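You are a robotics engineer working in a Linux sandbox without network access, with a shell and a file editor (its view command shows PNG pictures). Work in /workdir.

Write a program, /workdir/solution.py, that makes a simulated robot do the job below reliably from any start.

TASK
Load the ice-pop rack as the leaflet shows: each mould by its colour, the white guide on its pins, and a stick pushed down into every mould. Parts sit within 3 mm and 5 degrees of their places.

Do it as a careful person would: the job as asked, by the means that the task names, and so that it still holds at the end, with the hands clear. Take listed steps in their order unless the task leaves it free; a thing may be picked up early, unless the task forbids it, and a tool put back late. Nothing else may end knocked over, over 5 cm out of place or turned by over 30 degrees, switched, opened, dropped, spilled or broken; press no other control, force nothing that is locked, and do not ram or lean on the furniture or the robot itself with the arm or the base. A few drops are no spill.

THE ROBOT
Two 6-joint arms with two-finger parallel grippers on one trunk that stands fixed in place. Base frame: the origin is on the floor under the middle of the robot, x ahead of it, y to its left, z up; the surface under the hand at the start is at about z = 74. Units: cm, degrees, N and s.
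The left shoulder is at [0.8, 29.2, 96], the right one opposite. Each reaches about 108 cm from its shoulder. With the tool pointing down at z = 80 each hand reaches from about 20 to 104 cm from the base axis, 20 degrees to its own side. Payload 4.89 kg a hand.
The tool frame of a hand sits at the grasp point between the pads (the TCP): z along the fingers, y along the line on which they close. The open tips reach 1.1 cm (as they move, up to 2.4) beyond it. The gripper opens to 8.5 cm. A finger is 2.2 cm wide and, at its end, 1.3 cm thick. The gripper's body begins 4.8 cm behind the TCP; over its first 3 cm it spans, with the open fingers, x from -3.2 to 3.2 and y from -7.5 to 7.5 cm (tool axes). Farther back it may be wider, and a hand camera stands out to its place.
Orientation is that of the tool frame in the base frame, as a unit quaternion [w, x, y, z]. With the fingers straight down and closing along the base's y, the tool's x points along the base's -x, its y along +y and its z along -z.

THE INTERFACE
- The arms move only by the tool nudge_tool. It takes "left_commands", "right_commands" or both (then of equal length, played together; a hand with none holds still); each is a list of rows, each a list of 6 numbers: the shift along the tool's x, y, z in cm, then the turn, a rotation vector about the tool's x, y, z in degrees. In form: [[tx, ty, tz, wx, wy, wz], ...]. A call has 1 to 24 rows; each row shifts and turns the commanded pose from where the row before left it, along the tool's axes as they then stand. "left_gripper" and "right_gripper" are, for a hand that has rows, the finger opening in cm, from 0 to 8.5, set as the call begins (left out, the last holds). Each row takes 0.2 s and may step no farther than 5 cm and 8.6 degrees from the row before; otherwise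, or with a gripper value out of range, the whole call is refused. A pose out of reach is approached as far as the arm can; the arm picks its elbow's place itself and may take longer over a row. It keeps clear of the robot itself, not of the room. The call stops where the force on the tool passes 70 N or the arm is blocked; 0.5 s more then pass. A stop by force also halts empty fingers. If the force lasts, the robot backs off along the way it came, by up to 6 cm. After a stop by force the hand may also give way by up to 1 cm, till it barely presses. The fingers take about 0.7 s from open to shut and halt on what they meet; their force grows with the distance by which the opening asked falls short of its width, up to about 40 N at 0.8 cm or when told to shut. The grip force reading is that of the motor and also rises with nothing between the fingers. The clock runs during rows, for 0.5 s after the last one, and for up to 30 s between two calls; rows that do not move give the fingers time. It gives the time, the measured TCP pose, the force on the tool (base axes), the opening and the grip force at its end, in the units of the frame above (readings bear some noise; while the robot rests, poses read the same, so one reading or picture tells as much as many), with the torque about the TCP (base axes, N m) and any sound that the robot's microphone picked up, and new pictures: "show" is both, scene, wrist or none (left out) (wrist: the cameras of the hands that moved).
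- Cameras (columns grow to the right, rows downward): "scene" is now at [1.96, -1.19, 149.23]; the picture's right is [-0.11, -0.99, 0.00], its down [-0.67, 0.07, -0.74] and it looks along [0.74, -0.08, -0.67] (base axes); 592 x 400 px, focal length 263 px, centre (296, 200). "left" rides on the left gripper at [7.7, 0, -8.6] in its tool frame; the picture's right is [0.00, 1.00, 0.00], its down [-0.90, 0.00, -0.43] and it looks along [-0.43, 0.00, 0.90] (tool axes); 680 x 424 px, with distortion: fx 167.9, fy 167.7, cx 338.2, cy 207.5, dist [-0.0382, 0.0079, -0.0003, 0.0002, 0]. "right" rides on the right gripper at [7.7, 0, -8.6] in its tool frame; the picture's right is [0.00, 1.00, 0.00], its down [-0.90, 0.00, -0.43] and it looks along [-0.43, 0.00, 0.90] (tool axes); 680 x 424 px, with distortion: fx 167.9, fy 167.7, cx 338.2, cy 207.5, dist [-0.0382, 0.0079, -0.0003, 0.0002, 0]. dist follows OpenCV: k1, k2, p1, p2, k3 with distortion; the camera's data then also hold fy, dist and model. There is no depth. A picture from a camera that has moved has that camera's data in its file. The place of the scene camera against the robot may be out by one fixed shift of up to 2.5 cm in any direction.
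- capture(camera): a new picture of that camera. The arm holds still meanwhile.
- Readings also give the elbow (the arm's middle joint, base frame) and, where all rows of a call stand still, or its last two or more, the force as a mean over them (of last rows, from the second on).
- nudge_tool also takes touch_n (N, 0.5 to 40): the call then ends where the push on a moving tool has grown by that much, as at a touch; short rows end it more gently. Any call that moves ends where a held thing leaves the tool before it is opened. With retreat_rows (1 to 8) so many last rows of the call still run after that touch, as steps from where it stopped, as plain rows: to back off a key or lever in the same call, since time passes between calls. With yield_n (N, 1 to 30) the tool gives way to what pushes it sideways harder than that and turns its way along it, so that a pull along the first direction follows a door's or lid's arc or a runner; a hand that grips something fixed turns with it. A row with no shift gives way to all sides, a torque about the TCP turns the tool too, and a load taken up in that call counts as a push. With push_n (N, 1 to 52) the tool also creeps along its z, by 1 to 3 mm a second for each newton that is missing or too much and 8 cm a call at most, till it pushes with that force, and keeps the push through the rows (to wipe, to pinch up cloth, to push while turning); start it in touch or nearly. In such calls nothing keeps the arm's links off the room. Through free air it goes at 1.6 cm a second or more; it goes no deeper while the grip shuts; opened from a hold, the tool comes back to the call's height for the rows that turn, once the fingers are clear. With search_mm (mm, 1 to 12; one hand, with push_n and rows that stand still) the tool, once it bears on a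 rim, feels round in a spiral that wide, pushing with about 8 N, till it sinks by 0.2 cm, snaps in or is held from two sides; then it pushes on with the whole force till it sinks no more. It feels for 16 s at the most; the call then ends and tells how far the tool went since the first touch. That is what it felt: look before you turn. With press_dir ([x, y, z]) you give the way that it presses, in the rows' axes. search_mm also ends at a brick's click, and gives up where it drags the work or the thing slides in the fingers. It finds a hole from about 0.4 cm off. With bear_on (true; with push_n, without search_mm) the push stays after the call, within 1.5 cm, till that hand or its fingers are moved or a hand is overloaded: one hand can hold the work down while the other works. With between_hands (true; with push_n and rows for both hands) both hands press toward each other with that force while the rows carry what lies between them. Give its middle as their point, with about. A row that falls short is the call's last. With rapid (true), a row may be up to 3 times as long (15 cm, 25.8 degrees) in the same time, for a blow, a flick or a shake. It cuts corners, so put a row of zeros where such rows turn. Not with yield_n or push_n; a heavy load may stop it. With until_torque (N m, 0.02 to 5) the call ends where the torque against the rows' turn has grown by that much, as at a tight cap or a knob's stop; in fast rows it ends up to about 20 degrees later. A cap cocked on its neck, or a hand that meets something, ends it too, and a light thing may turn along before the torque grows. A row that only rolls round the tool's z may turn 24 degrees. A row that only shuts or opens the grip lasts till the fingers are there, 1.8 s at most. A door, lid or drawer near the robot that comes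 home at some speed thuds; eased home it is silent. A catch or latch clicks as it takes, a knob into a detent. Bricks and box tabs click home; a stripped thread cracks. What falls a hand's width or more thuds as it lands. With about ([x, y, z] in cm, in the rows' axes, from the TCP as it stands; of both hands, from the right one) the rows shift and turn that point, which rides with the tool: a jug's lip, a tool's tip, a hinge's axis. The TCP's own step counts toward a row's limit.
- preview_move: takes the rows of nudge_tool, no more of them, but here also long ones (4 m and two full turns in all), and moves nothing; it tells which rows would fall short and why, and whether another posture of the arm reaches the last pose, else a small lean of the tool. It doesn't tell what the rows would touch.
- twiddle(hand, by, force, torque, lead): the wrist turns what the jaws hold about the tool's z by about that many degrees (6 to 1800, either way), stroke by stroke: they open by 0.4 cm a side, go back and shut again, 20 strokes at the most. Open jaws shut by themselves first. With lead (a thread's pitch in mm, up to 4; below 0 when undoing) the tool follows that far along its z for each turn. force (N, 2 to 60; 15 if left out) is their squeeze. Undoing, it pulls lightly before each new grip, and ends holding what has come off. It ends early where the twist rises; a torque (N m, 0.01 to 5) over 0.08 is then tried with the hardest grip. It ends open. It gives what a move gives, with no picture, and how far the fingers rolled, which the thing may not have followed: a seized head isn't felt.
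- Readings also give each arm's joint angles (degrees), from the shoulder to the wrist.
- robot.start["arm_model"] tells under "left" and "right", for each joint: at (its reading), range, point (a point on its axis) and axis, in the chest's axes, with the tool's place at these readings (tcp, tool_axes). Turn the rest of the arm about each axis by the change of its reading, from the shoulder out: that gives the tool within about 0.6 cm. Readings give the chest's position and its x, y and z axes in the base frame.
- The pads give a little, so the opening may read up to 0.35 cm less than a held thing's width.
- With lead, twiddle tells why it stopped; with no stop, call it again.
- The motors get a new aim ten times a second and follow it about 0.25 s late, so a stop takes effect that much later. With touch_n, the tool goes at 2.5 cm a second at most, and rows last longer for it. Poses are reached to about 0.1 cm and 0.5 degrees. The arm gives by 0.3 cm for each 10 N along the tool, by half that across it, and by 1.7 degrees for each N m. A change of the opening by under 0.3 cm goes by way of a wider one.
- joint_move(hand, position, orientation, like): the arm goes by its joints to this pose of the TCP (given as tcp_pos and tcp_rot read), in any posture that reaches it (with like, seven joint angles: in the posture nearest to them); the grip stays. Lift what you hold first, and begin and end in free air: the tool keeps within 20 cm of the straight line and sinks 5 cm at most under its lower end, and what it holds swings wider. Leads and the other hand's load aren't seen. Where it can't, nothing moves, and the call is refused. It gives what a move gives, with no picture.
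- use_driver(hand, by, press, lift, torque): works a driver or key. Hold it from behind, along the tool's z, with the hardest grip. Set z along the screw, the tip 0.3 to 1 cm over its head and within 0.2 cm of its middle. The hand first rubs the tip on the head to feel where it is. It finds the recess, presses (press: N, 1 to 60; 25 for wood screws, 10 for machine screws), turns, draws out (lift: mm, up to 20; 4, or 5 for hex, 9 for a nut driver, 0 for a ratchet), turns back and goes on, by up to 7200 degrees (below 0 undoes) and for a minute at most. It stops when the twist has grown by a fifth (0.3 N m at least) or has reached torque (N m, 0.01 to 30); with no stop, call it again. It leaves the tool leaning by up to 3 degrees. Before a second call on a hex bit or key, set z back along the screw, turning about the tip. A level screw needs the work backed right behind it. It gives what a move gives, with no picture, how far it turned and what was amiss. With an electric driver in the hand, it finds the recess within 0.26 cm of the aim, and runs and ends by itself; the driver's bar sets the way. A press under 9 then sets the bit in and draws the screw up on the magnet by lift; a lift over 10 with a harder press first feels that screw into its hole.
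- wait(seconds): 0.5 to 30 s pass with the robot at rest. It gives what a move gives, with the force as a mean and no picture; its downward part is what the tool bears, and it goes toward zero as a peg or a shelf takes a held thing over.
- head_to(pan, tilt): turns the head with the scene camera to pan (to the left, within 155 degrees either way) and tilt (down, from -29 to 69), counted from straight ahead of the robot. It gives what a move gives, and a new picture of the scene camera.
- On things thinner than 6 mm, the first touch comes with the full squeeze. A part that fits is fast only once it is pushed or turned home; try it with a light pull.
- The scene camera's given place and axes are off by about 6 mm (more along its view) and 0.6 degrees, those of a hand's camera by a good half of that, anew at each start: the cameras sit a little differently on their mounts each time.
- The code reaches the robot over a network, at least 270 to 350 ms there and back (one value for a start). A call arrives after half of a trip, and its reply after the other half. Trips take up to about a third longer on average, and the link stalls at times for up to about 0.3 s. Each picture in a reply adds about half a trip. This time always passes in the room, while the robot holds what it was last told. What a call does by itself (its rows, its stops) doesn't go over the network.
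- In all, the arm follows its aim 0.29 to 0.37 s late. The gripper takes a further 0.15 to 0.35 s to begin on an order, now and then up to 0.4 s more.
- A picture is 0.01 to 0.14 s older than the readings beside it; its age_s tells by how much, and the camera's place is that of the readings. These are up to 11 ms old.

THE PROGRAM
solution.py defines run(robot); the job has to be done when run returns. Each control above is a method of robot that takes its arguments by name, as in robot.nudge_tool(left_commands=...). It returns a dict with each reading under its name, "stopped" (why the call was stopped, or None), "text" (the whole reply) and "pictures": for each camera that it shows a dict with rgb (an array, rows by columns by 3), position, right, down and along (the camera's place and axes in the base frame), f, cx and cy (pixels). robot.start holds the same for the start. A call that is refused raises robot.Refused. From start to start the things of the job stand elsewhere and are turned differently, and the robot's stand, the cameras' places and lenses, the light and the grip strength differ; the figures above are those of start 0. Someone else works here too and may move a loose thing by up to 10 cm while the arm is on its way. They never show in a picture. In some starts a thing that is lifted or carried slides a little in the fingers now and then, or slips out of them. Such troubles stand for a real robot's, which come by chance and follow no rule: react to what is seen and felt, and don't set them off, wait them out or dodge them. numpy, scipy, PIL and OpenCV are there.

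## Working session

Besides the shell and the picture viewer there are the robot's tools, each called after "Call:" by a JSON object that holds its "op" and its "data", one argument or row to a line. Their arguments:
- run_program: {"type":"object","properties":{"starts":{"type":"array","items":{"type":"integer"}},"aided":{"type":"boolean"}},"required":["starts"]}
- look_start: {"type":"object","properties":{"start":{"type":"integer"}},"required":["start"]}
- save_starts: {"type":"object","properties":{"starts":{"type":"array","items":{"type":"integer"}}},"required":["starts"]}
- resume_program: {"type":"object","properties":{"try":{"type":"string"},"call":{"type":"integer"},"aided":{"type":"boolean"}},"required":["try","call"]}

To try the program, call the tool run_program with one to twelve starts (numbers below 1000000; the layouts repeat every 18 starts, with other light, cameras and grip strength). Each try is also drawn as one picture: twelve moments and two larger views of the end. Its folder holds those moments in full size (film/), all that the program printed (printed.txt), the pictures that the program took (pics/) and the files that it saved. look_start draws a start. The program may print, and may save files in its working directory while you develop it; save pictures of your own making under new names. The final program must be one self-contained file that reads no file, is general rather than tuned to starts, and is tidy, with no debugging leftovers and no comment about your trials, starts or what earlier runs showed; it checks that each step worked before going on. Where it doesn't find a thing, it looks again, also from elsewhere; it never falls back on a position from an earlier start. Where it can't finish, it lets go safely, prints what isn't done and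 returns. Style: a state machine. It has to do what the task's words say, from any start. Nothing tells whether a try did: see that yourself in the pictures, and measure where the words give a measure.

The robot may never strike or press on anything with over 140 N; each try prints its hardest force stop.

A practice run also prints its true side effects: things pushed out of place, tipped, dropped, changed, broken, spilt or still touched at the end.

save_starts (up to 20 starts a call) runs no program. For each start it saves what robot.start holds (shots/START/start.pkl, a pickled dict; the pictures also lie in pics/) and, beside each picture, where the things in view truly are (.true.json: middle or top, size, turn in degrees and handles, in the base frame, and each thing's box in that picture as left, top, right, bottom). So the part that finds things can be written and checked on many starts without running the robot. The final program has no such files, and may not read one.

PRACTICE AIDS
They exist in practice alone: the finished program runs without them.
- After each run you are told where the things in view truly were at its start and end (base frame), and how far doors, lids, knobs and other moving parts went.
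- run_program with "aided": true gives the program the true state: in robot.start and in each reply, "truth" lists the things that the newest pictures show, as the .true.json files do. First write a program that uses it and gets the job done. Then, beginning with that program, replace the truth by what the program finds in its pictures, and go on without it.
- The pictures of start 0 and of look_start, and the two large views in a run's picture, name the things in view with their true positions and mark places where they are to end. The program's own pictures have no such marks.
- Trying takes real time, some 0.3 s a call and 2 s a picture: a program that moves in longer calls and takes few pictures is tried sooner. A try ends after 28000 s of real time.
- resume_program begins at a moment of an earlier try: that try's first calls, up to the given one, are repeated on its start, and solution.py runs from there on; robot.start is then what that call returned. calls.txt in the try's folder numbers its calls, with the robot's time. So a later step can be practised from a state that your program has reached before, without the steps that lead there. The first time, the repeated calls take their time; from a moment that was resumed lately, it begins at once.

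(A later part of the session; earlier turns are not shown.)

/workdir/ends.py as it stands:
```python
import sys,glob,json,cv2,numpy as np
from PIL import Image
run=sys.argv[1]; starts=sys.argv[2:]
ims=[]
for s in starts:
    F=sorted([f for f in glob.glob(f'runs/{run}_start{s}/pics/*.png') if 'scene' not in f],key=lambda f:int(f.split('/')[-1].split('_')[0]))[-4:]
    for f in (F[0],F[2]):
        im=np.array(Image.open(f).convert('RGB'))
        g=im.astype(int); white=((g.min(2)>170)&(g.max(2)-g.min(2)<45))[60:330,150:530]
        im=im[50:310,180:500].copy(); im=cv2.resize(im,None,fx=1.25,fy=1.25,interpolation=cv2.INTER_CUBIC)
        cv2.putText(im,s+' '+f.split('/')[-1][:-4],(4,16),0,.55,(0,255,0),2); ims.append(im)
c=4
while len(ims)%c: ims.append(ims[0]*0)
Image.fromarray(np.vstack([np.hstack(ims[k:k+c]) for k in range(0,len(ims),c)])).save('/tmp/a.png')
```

View /tmp/a.png

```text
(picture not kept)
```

```bash
cd /workdir; cat src/30_view.py src/32_edges.py
```

```text
# ------------------------------------------------------------------------------ pictures

class Camera:
    """A hand camera's lens, and the error of its mount: a shift and a turn in its own axes."""

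    def __init__(self, picture):
        self.size = picture["rgb"].shape[1::-1]
        self.focal = np.array([picture["f"], picture.get("fy", picture["f"])])
        self.centre = np.array([picture["cx"], picture["cy"]]) - 0.5
        self.dist = np.array(picture.get("dist", np.zeros(5)), float)
        self.error = np.zeros(6)
        self._blind = {}

    def pixels(self, local):
        depth = np.maximum(local[..., 2], np.hypot(local[..., 0], local[..., 1]) / 3 + 1e-6)
        x, y = local[..., 0] / depth, local[..., 1] / depth
        r, (k1, k2, p1, p2, k3) = x * x + y * y, self.dist
        gain = 1 + r * (k1 + r * (k2 + r * k3))
        bent = np.stack([x * gain + 2 * p1 * x * y + p2 * (r + 2 * x * x),
                         y * gain + 2 * p2 * x * y + p1 * (r + 2 * y * y)], -1)
        return bent * self.focal + self.centre

    def rays(self):
        """The lines of sight of every other pixel, by rows and columns."""
        pixels = np.dstack(np.meshgrid(*(np.arange(0.5, n, 2) for n in self.size)))
        flat = cv2.undistortPoints(((pixels - self.centre) / self.focal).reshape(-1, 1, 2), np.eye(3), self.dist)
        return unit(np.dstack([flat.reshape(pixels.shape), np.ones(pixels.shape[:2])]))

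    def blind(self, opening, mount):
        """The pixels that the gripper or the picture's border takes."""
        key = round(opening, 1)
        if key not in self._blind:
            mask = np.zeros(self.size[::-1], np.uint8)
            for box in hand_boxes(key, palm=6.1):
                local = mount.inverse()(box.lattice(7))
                local = local[local[:, 2] > np.hypot(local[:, 0], local[:, 1]) / 3]
                if len(local):
                    cv2.fillConvexPoly(mask, cv2.convexHull(self.pixels(local).round().astype(np.int32)), 1)
            mask[[0, -1]] = mask[:, [0, -1]] = 1
            self._blind[key] = cv2.dilate(mask, np.ones((5, 5), np.uint8))
        return self._blind[key]


class View:
    """One picture of a hand camera, with the hand's pose as it was taken."""

    def __init__(self, picture, camera, tool, opening):
        axes = np.array([picture["right"], picture["down"], picture["along"]]).T
        self.nominal = Pose(picture["position"], Rotation.from_matrix(axes).as_matrix())
        self.camera, self.tool = camera, tool
        self.rgb = np.asarray(picture["rgb"], np.uint8)
        self.blind = camera.blind(opening, tool.inverse() @ self.nominal)

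    @property
    def eye(self):
        return self.nominal.varied(self.camera.error)

    def project(self, points):
        return self.camera.pixels(self.eye.inverse()(points))

    def clear(self, pixels):
        return remap(self.blind, pixels, cv2.INTER_NEAREST) == 0

    def colours(self, pixels):
        return remap(self.rgb, pixels, cv2.INTER_CUBIC).astype(np.float32)

    def sees(self, points, boxes=None):
        seen = self.clear(self.project(points))
        return seen if boxes is None else seen & ~boxes.hide(self.eye.p, points)

    def sharpness(self, points):
        """Pixels to the cm at points of a level plane, in the poorer direction."""
        way = points - self.eye.p
        return self.camera.focal[0] * np.abs(way[..., 2]) / (way ** 2).sum(-1)


def remap(image, pixels, mode):
    grid = pixels.astype(np.float32).reshape(-1, pixels.shape[-2], 2)
    values = cv2.remap(image, grid[..., 0], grid[..., 1], mode, borderMode=cv2.BORDER_REPLICATE)
    return values.reshape(pixels.shape[:-1] + image.shape[2:])


class Grid:
    """Cells of a level plane; the first index runs along x, the second along y."""

    def __init__(self, low, high, cell):
        self.low, self.cell = np.array(low, float), cell
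        self.xs, self.ys = (np.arange(a, b, cell) for a, b in zip(low, high))

    def points(self, z):
        x, y = np.meshgrid(self.xs, self.ys, indexing="ij")
        return np.stack([x, y, np.full(x.shape, z)], -1)

    def read(self, values, points):
        index = (points[..., 1::-1] - self.low[::-1]) / self.cell
        return remap(values, index, cv2.INTER_LINEAR)

# ---------------------------------------------------------------------------------- edges

ANY, COLOUR, DARK_INSIDE, BROWN_INSIDE, VIVID_INSIDE, WHITE_INSIDE, WHITE_OUTSIDE, WHITE_LINE, DARK_LINE = range(9)


@dataclass
class Edges:
    """Points on a thing's edges, with the edge's direction, its outward side and its look.

    A point shows while the cosine of its outward side to the eye's bearing is within facing.
    """
    points: np.ndarray
    along: np.ndarray
    outward: np.ndarray
    looks: np.ndarray
    facing: np.ndarray

    def __add__(self, other):
        return Edges(*(np.concatenate(pair) for pair in zip(vars(self).values(), vars(other).values())))

    def at(self, pose):
        return replace(self, points=pose(self.points), along=self.along @ pose.R.T, outward=self.outward @ pose.R.T)

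    def only(self, least, most):
        """These edges as part of an outline, which depends on where it is seen from."""
        return replace(self, facing=np.tile([least, most], (len(self.points), 1)))


def level_edges(points, outward, centres, z, look):
    points = np.array([[x + a, y + b, z] for x, y in centres for a, b in points])
    outward = unit(np.tile(np.c_[outward, np.zeros(len(outward))], (len(centres), 1)))
    return Edges(points, np.cross(outward, UP), outward, np.full(len(points), look), None).only(-2, 2)


def oblong(size, z, look, counts, centres=((0, 0),), span=0.8):
    """The straight sides of rectangles; counts are the points on a long and on a short side."""
    points, outward = [], []
    for axis, side in itertools.product((0, 1), (-1, 1)):
        for t in np.linspace(-span, span, counts[axis]) if counts[axis] > 1 else [0] * counts[axis]:
            points.append(np.roll([t, side], axis) * np.array(size[:2]) / 2)
            outward.append(np.roll([0, side], axis))
    return level_edges(points, outward, centres, z, look)


def oval(size, z, look, count, centres=((0, 0),), power=2):
    """Ellipses or, with a higher power, their squarer kin; the points are evenly spread."""
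    angles, half = np.linspace(0, 2 * np.pi, 400), np.array(size[:2]) / 2
    circle = np.c_[np.cos(angles), np.sin(angles)]
    curve = circle / (np.abs(circle) ** power).sum(1, keepdims=True) ** (1 / power)
    way = np.r_[0, np.linalg.norm(np.diff(curve * half, axis=0), axis=1).cumsum()]
    curve = curve[np.searchsorted(way, np.arange(count) * way[-1] / count)]
    return level_edges(curve * half, np.sign(curve) * np.abs(curve) ** (power - 1) / half, centres, z, look)


def block_outline(size, look):
    """The outline of a block, as seen from above."""
    return (oblong(size, size[2], look, (22, 14), span=0.92).only(-1, -0.02)
            + oblong(size, 0, look, (22, 14), span=0.92).only(0.02, 1))


MOUNT_SPREAD = (0.25, 0.25, 0.45, 0.4, 0.4, 0.4)
LABELS = tuple(itertools.product(COLUMNS, (-LABEL_Y, LABEL_Y)))
TOP = {"rack": 5.97, "mould": 9.5, "guide": 0.6, "holder": 2.5, "tray": 2.5}
BLOCKS = ("holder", "tray")
SOCKET = (1.55, 0.75)
RIM = oval((5.07, 2.27), TOP["mould"], WHITE_LINE, 32, power=4)
RIM_CLOSE_UP = (oval((4.86, 2.06), 9.52, WHITE_OUTSIDE, 48, power=4)
                + oval(SIZE["mould"], RIM_FOOT, WHITE_INSIDE, 48, power=4).only(0.5, 1)
                + oblong(SOCKET, 9.33, DARK_INSIDE, (0, 4), span=0.5))
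EDGES = {
    "rack": (oblong((2.42, 5.07), TOP["rack"], ANY, (2, 4), PLACES, 0.6)
             + oblong((4.4, 1.58), TOP["rack"], COLOUR, (4, 1), LABELS, 0.7)
             + oblong(SIZE["rack"], TOP["rack"], ANY, (0, 10), span=0.9)),
    "mould": RIM + oblong(SOCKET, 9.33, DARK_INSIDE, (3, 2), span=0.5),
    "guide": (oblong(SIZE["guide"], TOP["guide"], WHITE_INSIDE, (24, 14), span=0.92)
              + oblong((0, 1.2), 0.35, DARK_INSIDE, (1, 0), PLACES)
              + oblong((0, 1.2), 0.35, DARK_LINE, (0, 2), PLACES, 0.4)),
    "holder": block_outline(SIZE["holder"], BROWN_INSIDE),
    "tray": block_outline(SIZE["tray"], COLOUR),
}
CLOSE_EDGES = {**EDGES, "mould": RIM_CLOSE_UP}
HELD_EDGES = {**EDGES, "mould": RIM_CLOSE_UP + oval(MOULD_FOOT, 0, VIVID_INSIDE, 72, power=4).only(0.5, 1)}


@dataclass
class Sighting:
    """Where a view shows points of a thing's edges, as lines through pixels.

    runs tells along which of the thing's axes each edge runs; sought counts those in view by axis.
    """
    view: View
    points: np.ndarray
    pixels: np.ndarray
    normals: np.ndarray
    runs: np.ndarray
    sought: np.ndarray

    def linearise(self, pose):
        """The misses in pixels, and their slopes by the thing's pose and by the camera's."""
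        relative = self.view.eye.inverse() @ pose
        local = relative(self.points)
        probes = self.view.camera.pixels(local + 0.01 * np.eye(4, 3, -1)[:, None])
        misses = ((probes - self.pixels) * self.normals).sum(2)
        by_local = (misses[1:] - misses[0]).T / 0.01
        by_point = by_local @ relative.R
        return (misses[0], np.c_[by_point, np.radians(np.cross(self.points, by_point))],
                -np.c_[by_local, np.radians(np.cross(local, by_local))])


def edge_responses(profiles):
    """For colour profiles across edges, with four samples to a pixel: how much each look fits."""
    slope = 4 * ndimage.gaussian_filter1d(profiles, 2.5, axis=1, order=1)
    whiteness = profiles[..., 1:].min(2)
    whitening = 6 * ndimage.gaussian_filter1d(whiteness, 2.5, axis=1, order=1)
    strength = np.linalg.norm(slope, axis=2)
    browning = ndimage.gaussian_filter1d(np.log((profiles[..., 0] + 10) / (profiles[..., 1] + 10)), 8, axis=1, order=1)
    return np.stack([
        strength,
        np.linalg.norm(slope - slope.mean(2, keepdims=True), axis=2),
        slope.sum(2) / 1.7,
        np.clip(-200 * browning - 0.3, 0, 1) * (strength + np.maximum((slope / (profiles + 20)) @ (-130, 150, 0), 0)),
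        -500 * ndimage.gaussian_filter1d(np.ptp(profiles, axis=2) / (profiles.max(2) + 30), 2.5, axis=1, order=1),
        -whitening,
        whitening,
        -40 * ndimage.gaussian_filter1d(whiteness, 3.5, axis=1, order=2),
        40 * ndimage.gaussian_filter1d(profiles.mean(2), 4.5, axis=1, order=2),
    ])


def sight(view, edges, pose, reach, boxes=None):
    """Seek each edge that should be in view, up to reach (cm) from where the pose has it."""
    placed = edges.at(pose)
    pixels = view.project(placed.points)
    along = unit(view.project(placed.points + 0.01 * placed.along) - pixels)
    normals = along[:, ::-1] * [-1, 1]
    scale = ((view.project(placed.points + 0.01 * placed.outward) - pixels) * normals).sum(1) / 0.01
    normals *= np.where(scale < 0, -1, 1)[:, None]
    limits = np.clip(reach * np.abs(scale), 1.2, 12)
    offsets = np.arange(-4 * math.ceil(limits.max() + 2), 4 * math.ceil(limits.max() + 2) + 1) / 4
    lines = pixels[:, None] + offsets[:, None] * normals[:, None]
    profiles = sum(view.colours(lines + side * along[:, None]) for side in (-0.8, 0, 0.8)) / 3
    index = np.arange(len(pixels))
    response = edge_responses(profiles)[edges.looks, index]
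    before, here, after = response[:, :-2], response[:, 1:-1], response[:, 2:]
    nearness = np.abs(offsets[1:-1]) / limits[:, None]
    peaks = (here >= before) & (here > after) & (nearness <= 1) & view.clear(lines)[:, 1:-1]
    merit = np.where(peaks, here * (1 - 0.4 * nearness ** 2), 0)
    best = merit.argmax(1)
    a, b, c = before[index, best], here[index, best], after[index, best]
    found = offsets[best + 1] + (a - c) / np.minimum(a - 2 * b + c, -1e-6) / 8
    facing = (unit((pose.inverse()(view.eye.p) - edges.points) * [1, 1, 0]) * edges.outward).sum(1)
    sought = (view.sees(placed.points, boxes) & (np.abs(scale) > 2.0)
              & (facing >= edges.facing[:, 0]) & (facing <= edges.facing[:, 1]))
    good, runs = sought & (merit[index, best] > 5), np.eye(3)[np.abs(edges.along).argmax(1)]
    pixels += found[:, None] * normals
    return Sighting(view, edges.points[good], pixels[good], normals[good], runs[good], runs[sought].sum(0))


@dataclass
class Fit:
    """A pose to be fitted to edges. It may leave its start by about spread, about the pivot."""
    edges: Edges
    start: Pose
    spread: tuple
    boxes: Boxes = None
    pivot: np.ndarray = field(default_factory=lambda: np.zeros(3))
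    change: np.ndarray = field(default_factory=lambda: np.zeros(6))
    sought: int = 0
    support: float = 0.0

    @property
    def pose(self):
        return self.start.varied(self.change, self.pivot)

    def slopes(self, by_pose):
        return np.c_[by_pose[:, :3], by_pose[:, 3:] - np.radians(np.cross(self.pivot, by_pose[:, :3]))]

    def rate(self, sightings):
        """The support is the share of the edges that are found, less where those of one direction fail."""
        sought = sum((s.sought for s in sightings), np.zeros(3))
        found = sum(((np.abs(s.linearise(self.pose)[0]) < 0.9) @ s.runs for s in sightings), np.zeros(3))
        self.sought = int(sought.sum())
        share = found.sum() / max(self.sought, 1)
        self.support = float(min(share, 2 * ((found + 3 * share) / (sought + 3)).min()))


def adjust(fits, views, reach, cameras=(), rounds=5):
    """Fit poses, and the mounts of the given cameras, to the edges that the views show."""
    unknowns = [fit.change for fit in fits] + [camera.error for camera in cameras]
    spread = np.concatenate([fit.spread for fit in fits] + [MOUNT_SPREAD] * len(cameras))
    stiffness = 1 / np.maximum(spread, 1e-4) ** 2
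    for width in np.geomspace(reach, 0.12, rounds):
        sightings = [(k, sight(view, fit.edges, fit.pose, width, fit.boxes))
                     for k, fit in enumerate(fits) for view in views]
        for _ in range(3):
            matrix, pull = np.diag(stiffness), stiffness * np.concatenate(unknowns)
            for k, sighting in sightings:
                misses, by_pose, by_camera = sighting.linearise(fits[k].pose)
                slopes, index = fits[k].slopes(by_pose), 6 * k + np.arange(6)
                if sighting.view.camera in cameras:
                    slopes = np.c_[slopes, by_camera]
                    index = np.r_[index, 6 * (len(fits) + cameras.index(sighting.view.camera)) + np.arange(6)]
                weighted = slopes.T * 2 / (1 + (misses / (0.25 + 2 * width)) ** 2)
                matrix[np.ix_(index, index)] += weighted @ slopes
                pull[index] += weighted @ misses
            for unknown, step in zip(unknowns, np.linalg.solve(matrix, pull).reshape(-1, 6)):
                unknown -= step
    for k, fit in enumerate(fits):
        fit.rate([sighting for index, sighting in sightings if index == k])


# ------------------------------------------------------------------------- finding things

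def hsv(colours):
    """Hue in degrees from -180 to 180, saturation and value."""
    values = cv2.cvtColor(np.float32(colours).reshape(-1, 1, 3) / 255, cv2.COLOR_RGB2HSV).reshape(colours.shape)
    return wrap(values[..., 0]), values[..., 1], values[..., 2]


def tint(kind, image):
    """A measure that is greater by 1 or more inside the top of such a thing than round it."""
    if kind == "mould":
        return -np.log(image.sum(2) + 40) / 0.35
    hue, saturation, value = hsv(image)
    if kind == "holder":
        return 1.0 * ((hue > 6) & (hue < 28) & (saturation > 0.45) & (value < 0.75))
    if kind == "tray":
        return 1.0 * ((hue < -120) & (saturation > 0.25))
    return 2.5 * ((saturation < 0.25) & (value > 0.4))


def edge_field(image):
    """The image's edges as doubled directions, of length 1 at the most."""
    slope = (cv2.Sobel(image, -1, 0, 1) + 1j * cv2.Sobel(image, -1, 1, 0)) / 8
    return ndimage.gaussian_filter((slope ** 2).sum(2) / ((np.abs(slope) ** 2).sum(2) + 6.0 ** 2), 0.7)


def stencil(grid, points, values):
    """The transform of values that are spread at points round the origin, for correlating."""
    image = np.zeros((len(grid.xs), len(grid.ys)), np.complex64)
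    np.add.at(image, tuple(np.round(points[:, :2] / grid.cell).astype(int).T), values)
    return np.conj(fft.fft2(image)) / len(points)


def scan(kind, views, grid, foot):
    """How well the top of that kind of thing fits the views, for each yaw and cell."""
    points, size = grid.points(foot + TOP[kind]), np.array(SIZE[kind][:2])
    layers = []
    for view in views:
        pixels = view.project(points)
        image, clear = cv2.GaussianBlur(view.colours(pixels), (0, 0), 0.7), view.clear(pixels)
        seen = cv2.blur(clear.astype(np.float32), (round(size[1] / grid.cell),) * 2)
        layers.append((fft.fft2(np.complex64(edge_field(image) * clear)), fft.fft2(np.float32(tint(kind, image))),
                       np.float32(np.minimum(view.sharpness(points), 7)) * seen ** 2))
    if kind == "mould":
        edges, yaws = RIM, np.arange(0, 180, 15)
        rings = [oval(ring, 0, ANY, 24) for ring in ((0.9, 0.2), (3.4, 1.6))]
    else:
        edges, yaws = EDGES[kind], np.arange(0, 180, 6 if kind in BLOCKS else 3)
        rings = [oblong(ring, 0, ANY, (30, 20)) for ring in (size - 1.5, size + 4)]
    slack = np.ones((2 * round(0.5 / grid.cell) + 1,) * 2, np.uint8)
    scores = np.zeros((len(yaws),) + points.shape[:2], np.float32)
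    for k, yaw in enumerate(yaws):
        placed, inner, outer = (e.at(upright(0, 0, 0, yaw)) for e in [edges] + rings)
        outline = stencil(grid, placed.points, (placed.outward @ [1, 1j, 0]) ** 2)
        contrast = stencil(grid, inner.points, 1) - stencil(grid, outer.points, 1)
        for lines, tints, weight in layers:
            score = np.clip(fft.ifft2(tints * contrast).real, 0, 1)
            if kind not in BLOCKS:
                score *= np.maximum(fft.ifft2(lines * outline).real, 0)
            scores[k] += weight * (0.8 * cv2.dilate(score, slack) + 0.2 * score)
    return yaws, scores / (sum(layer[2] for layer in layers) + 2)


def candidates(kind, views, middle, radius, foot, count):
    """The likeliest poses of that kind of thing near a point, best first."""
    cell = 0.2 if kind == "mould" else 1 / 3
    half = [cell * fft.next_fast_len(round(2 * (r + SIZE[kind][0] / 2) / cell)) / 2 for r in radius]
    grid = Grid(np.subtract(middle[:2], half), np.add(middle[:2], half) - cell / 2, cell)
    yaws, scores = scan(kind, views, grid, foot)
    near = (np.abs(grid.xs - middle[0]) <= radius[0])[:, None] & (np.abs(grid.ys - middle[1]) <= radius[1])
    best, found = scores.max(0) * near, []
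    while len(found) < count and best.max() > 0.1:
        i, j = np.unravel_index(best.argmax(), best.shape)
        found.append(upright(grid.xs[i], grid.ys[j], foot, yaws[scores[:, i, j].argmax()]))
        best[np.hypot(grid.xs[:, None] - grid.xs[i], grid.ys - grid.ys[j]) < 2.4] = 0
    return found
```

```bash
cd /workdir; cmp solution.py dev/solution_028.py && echo same
```

```text
same
```

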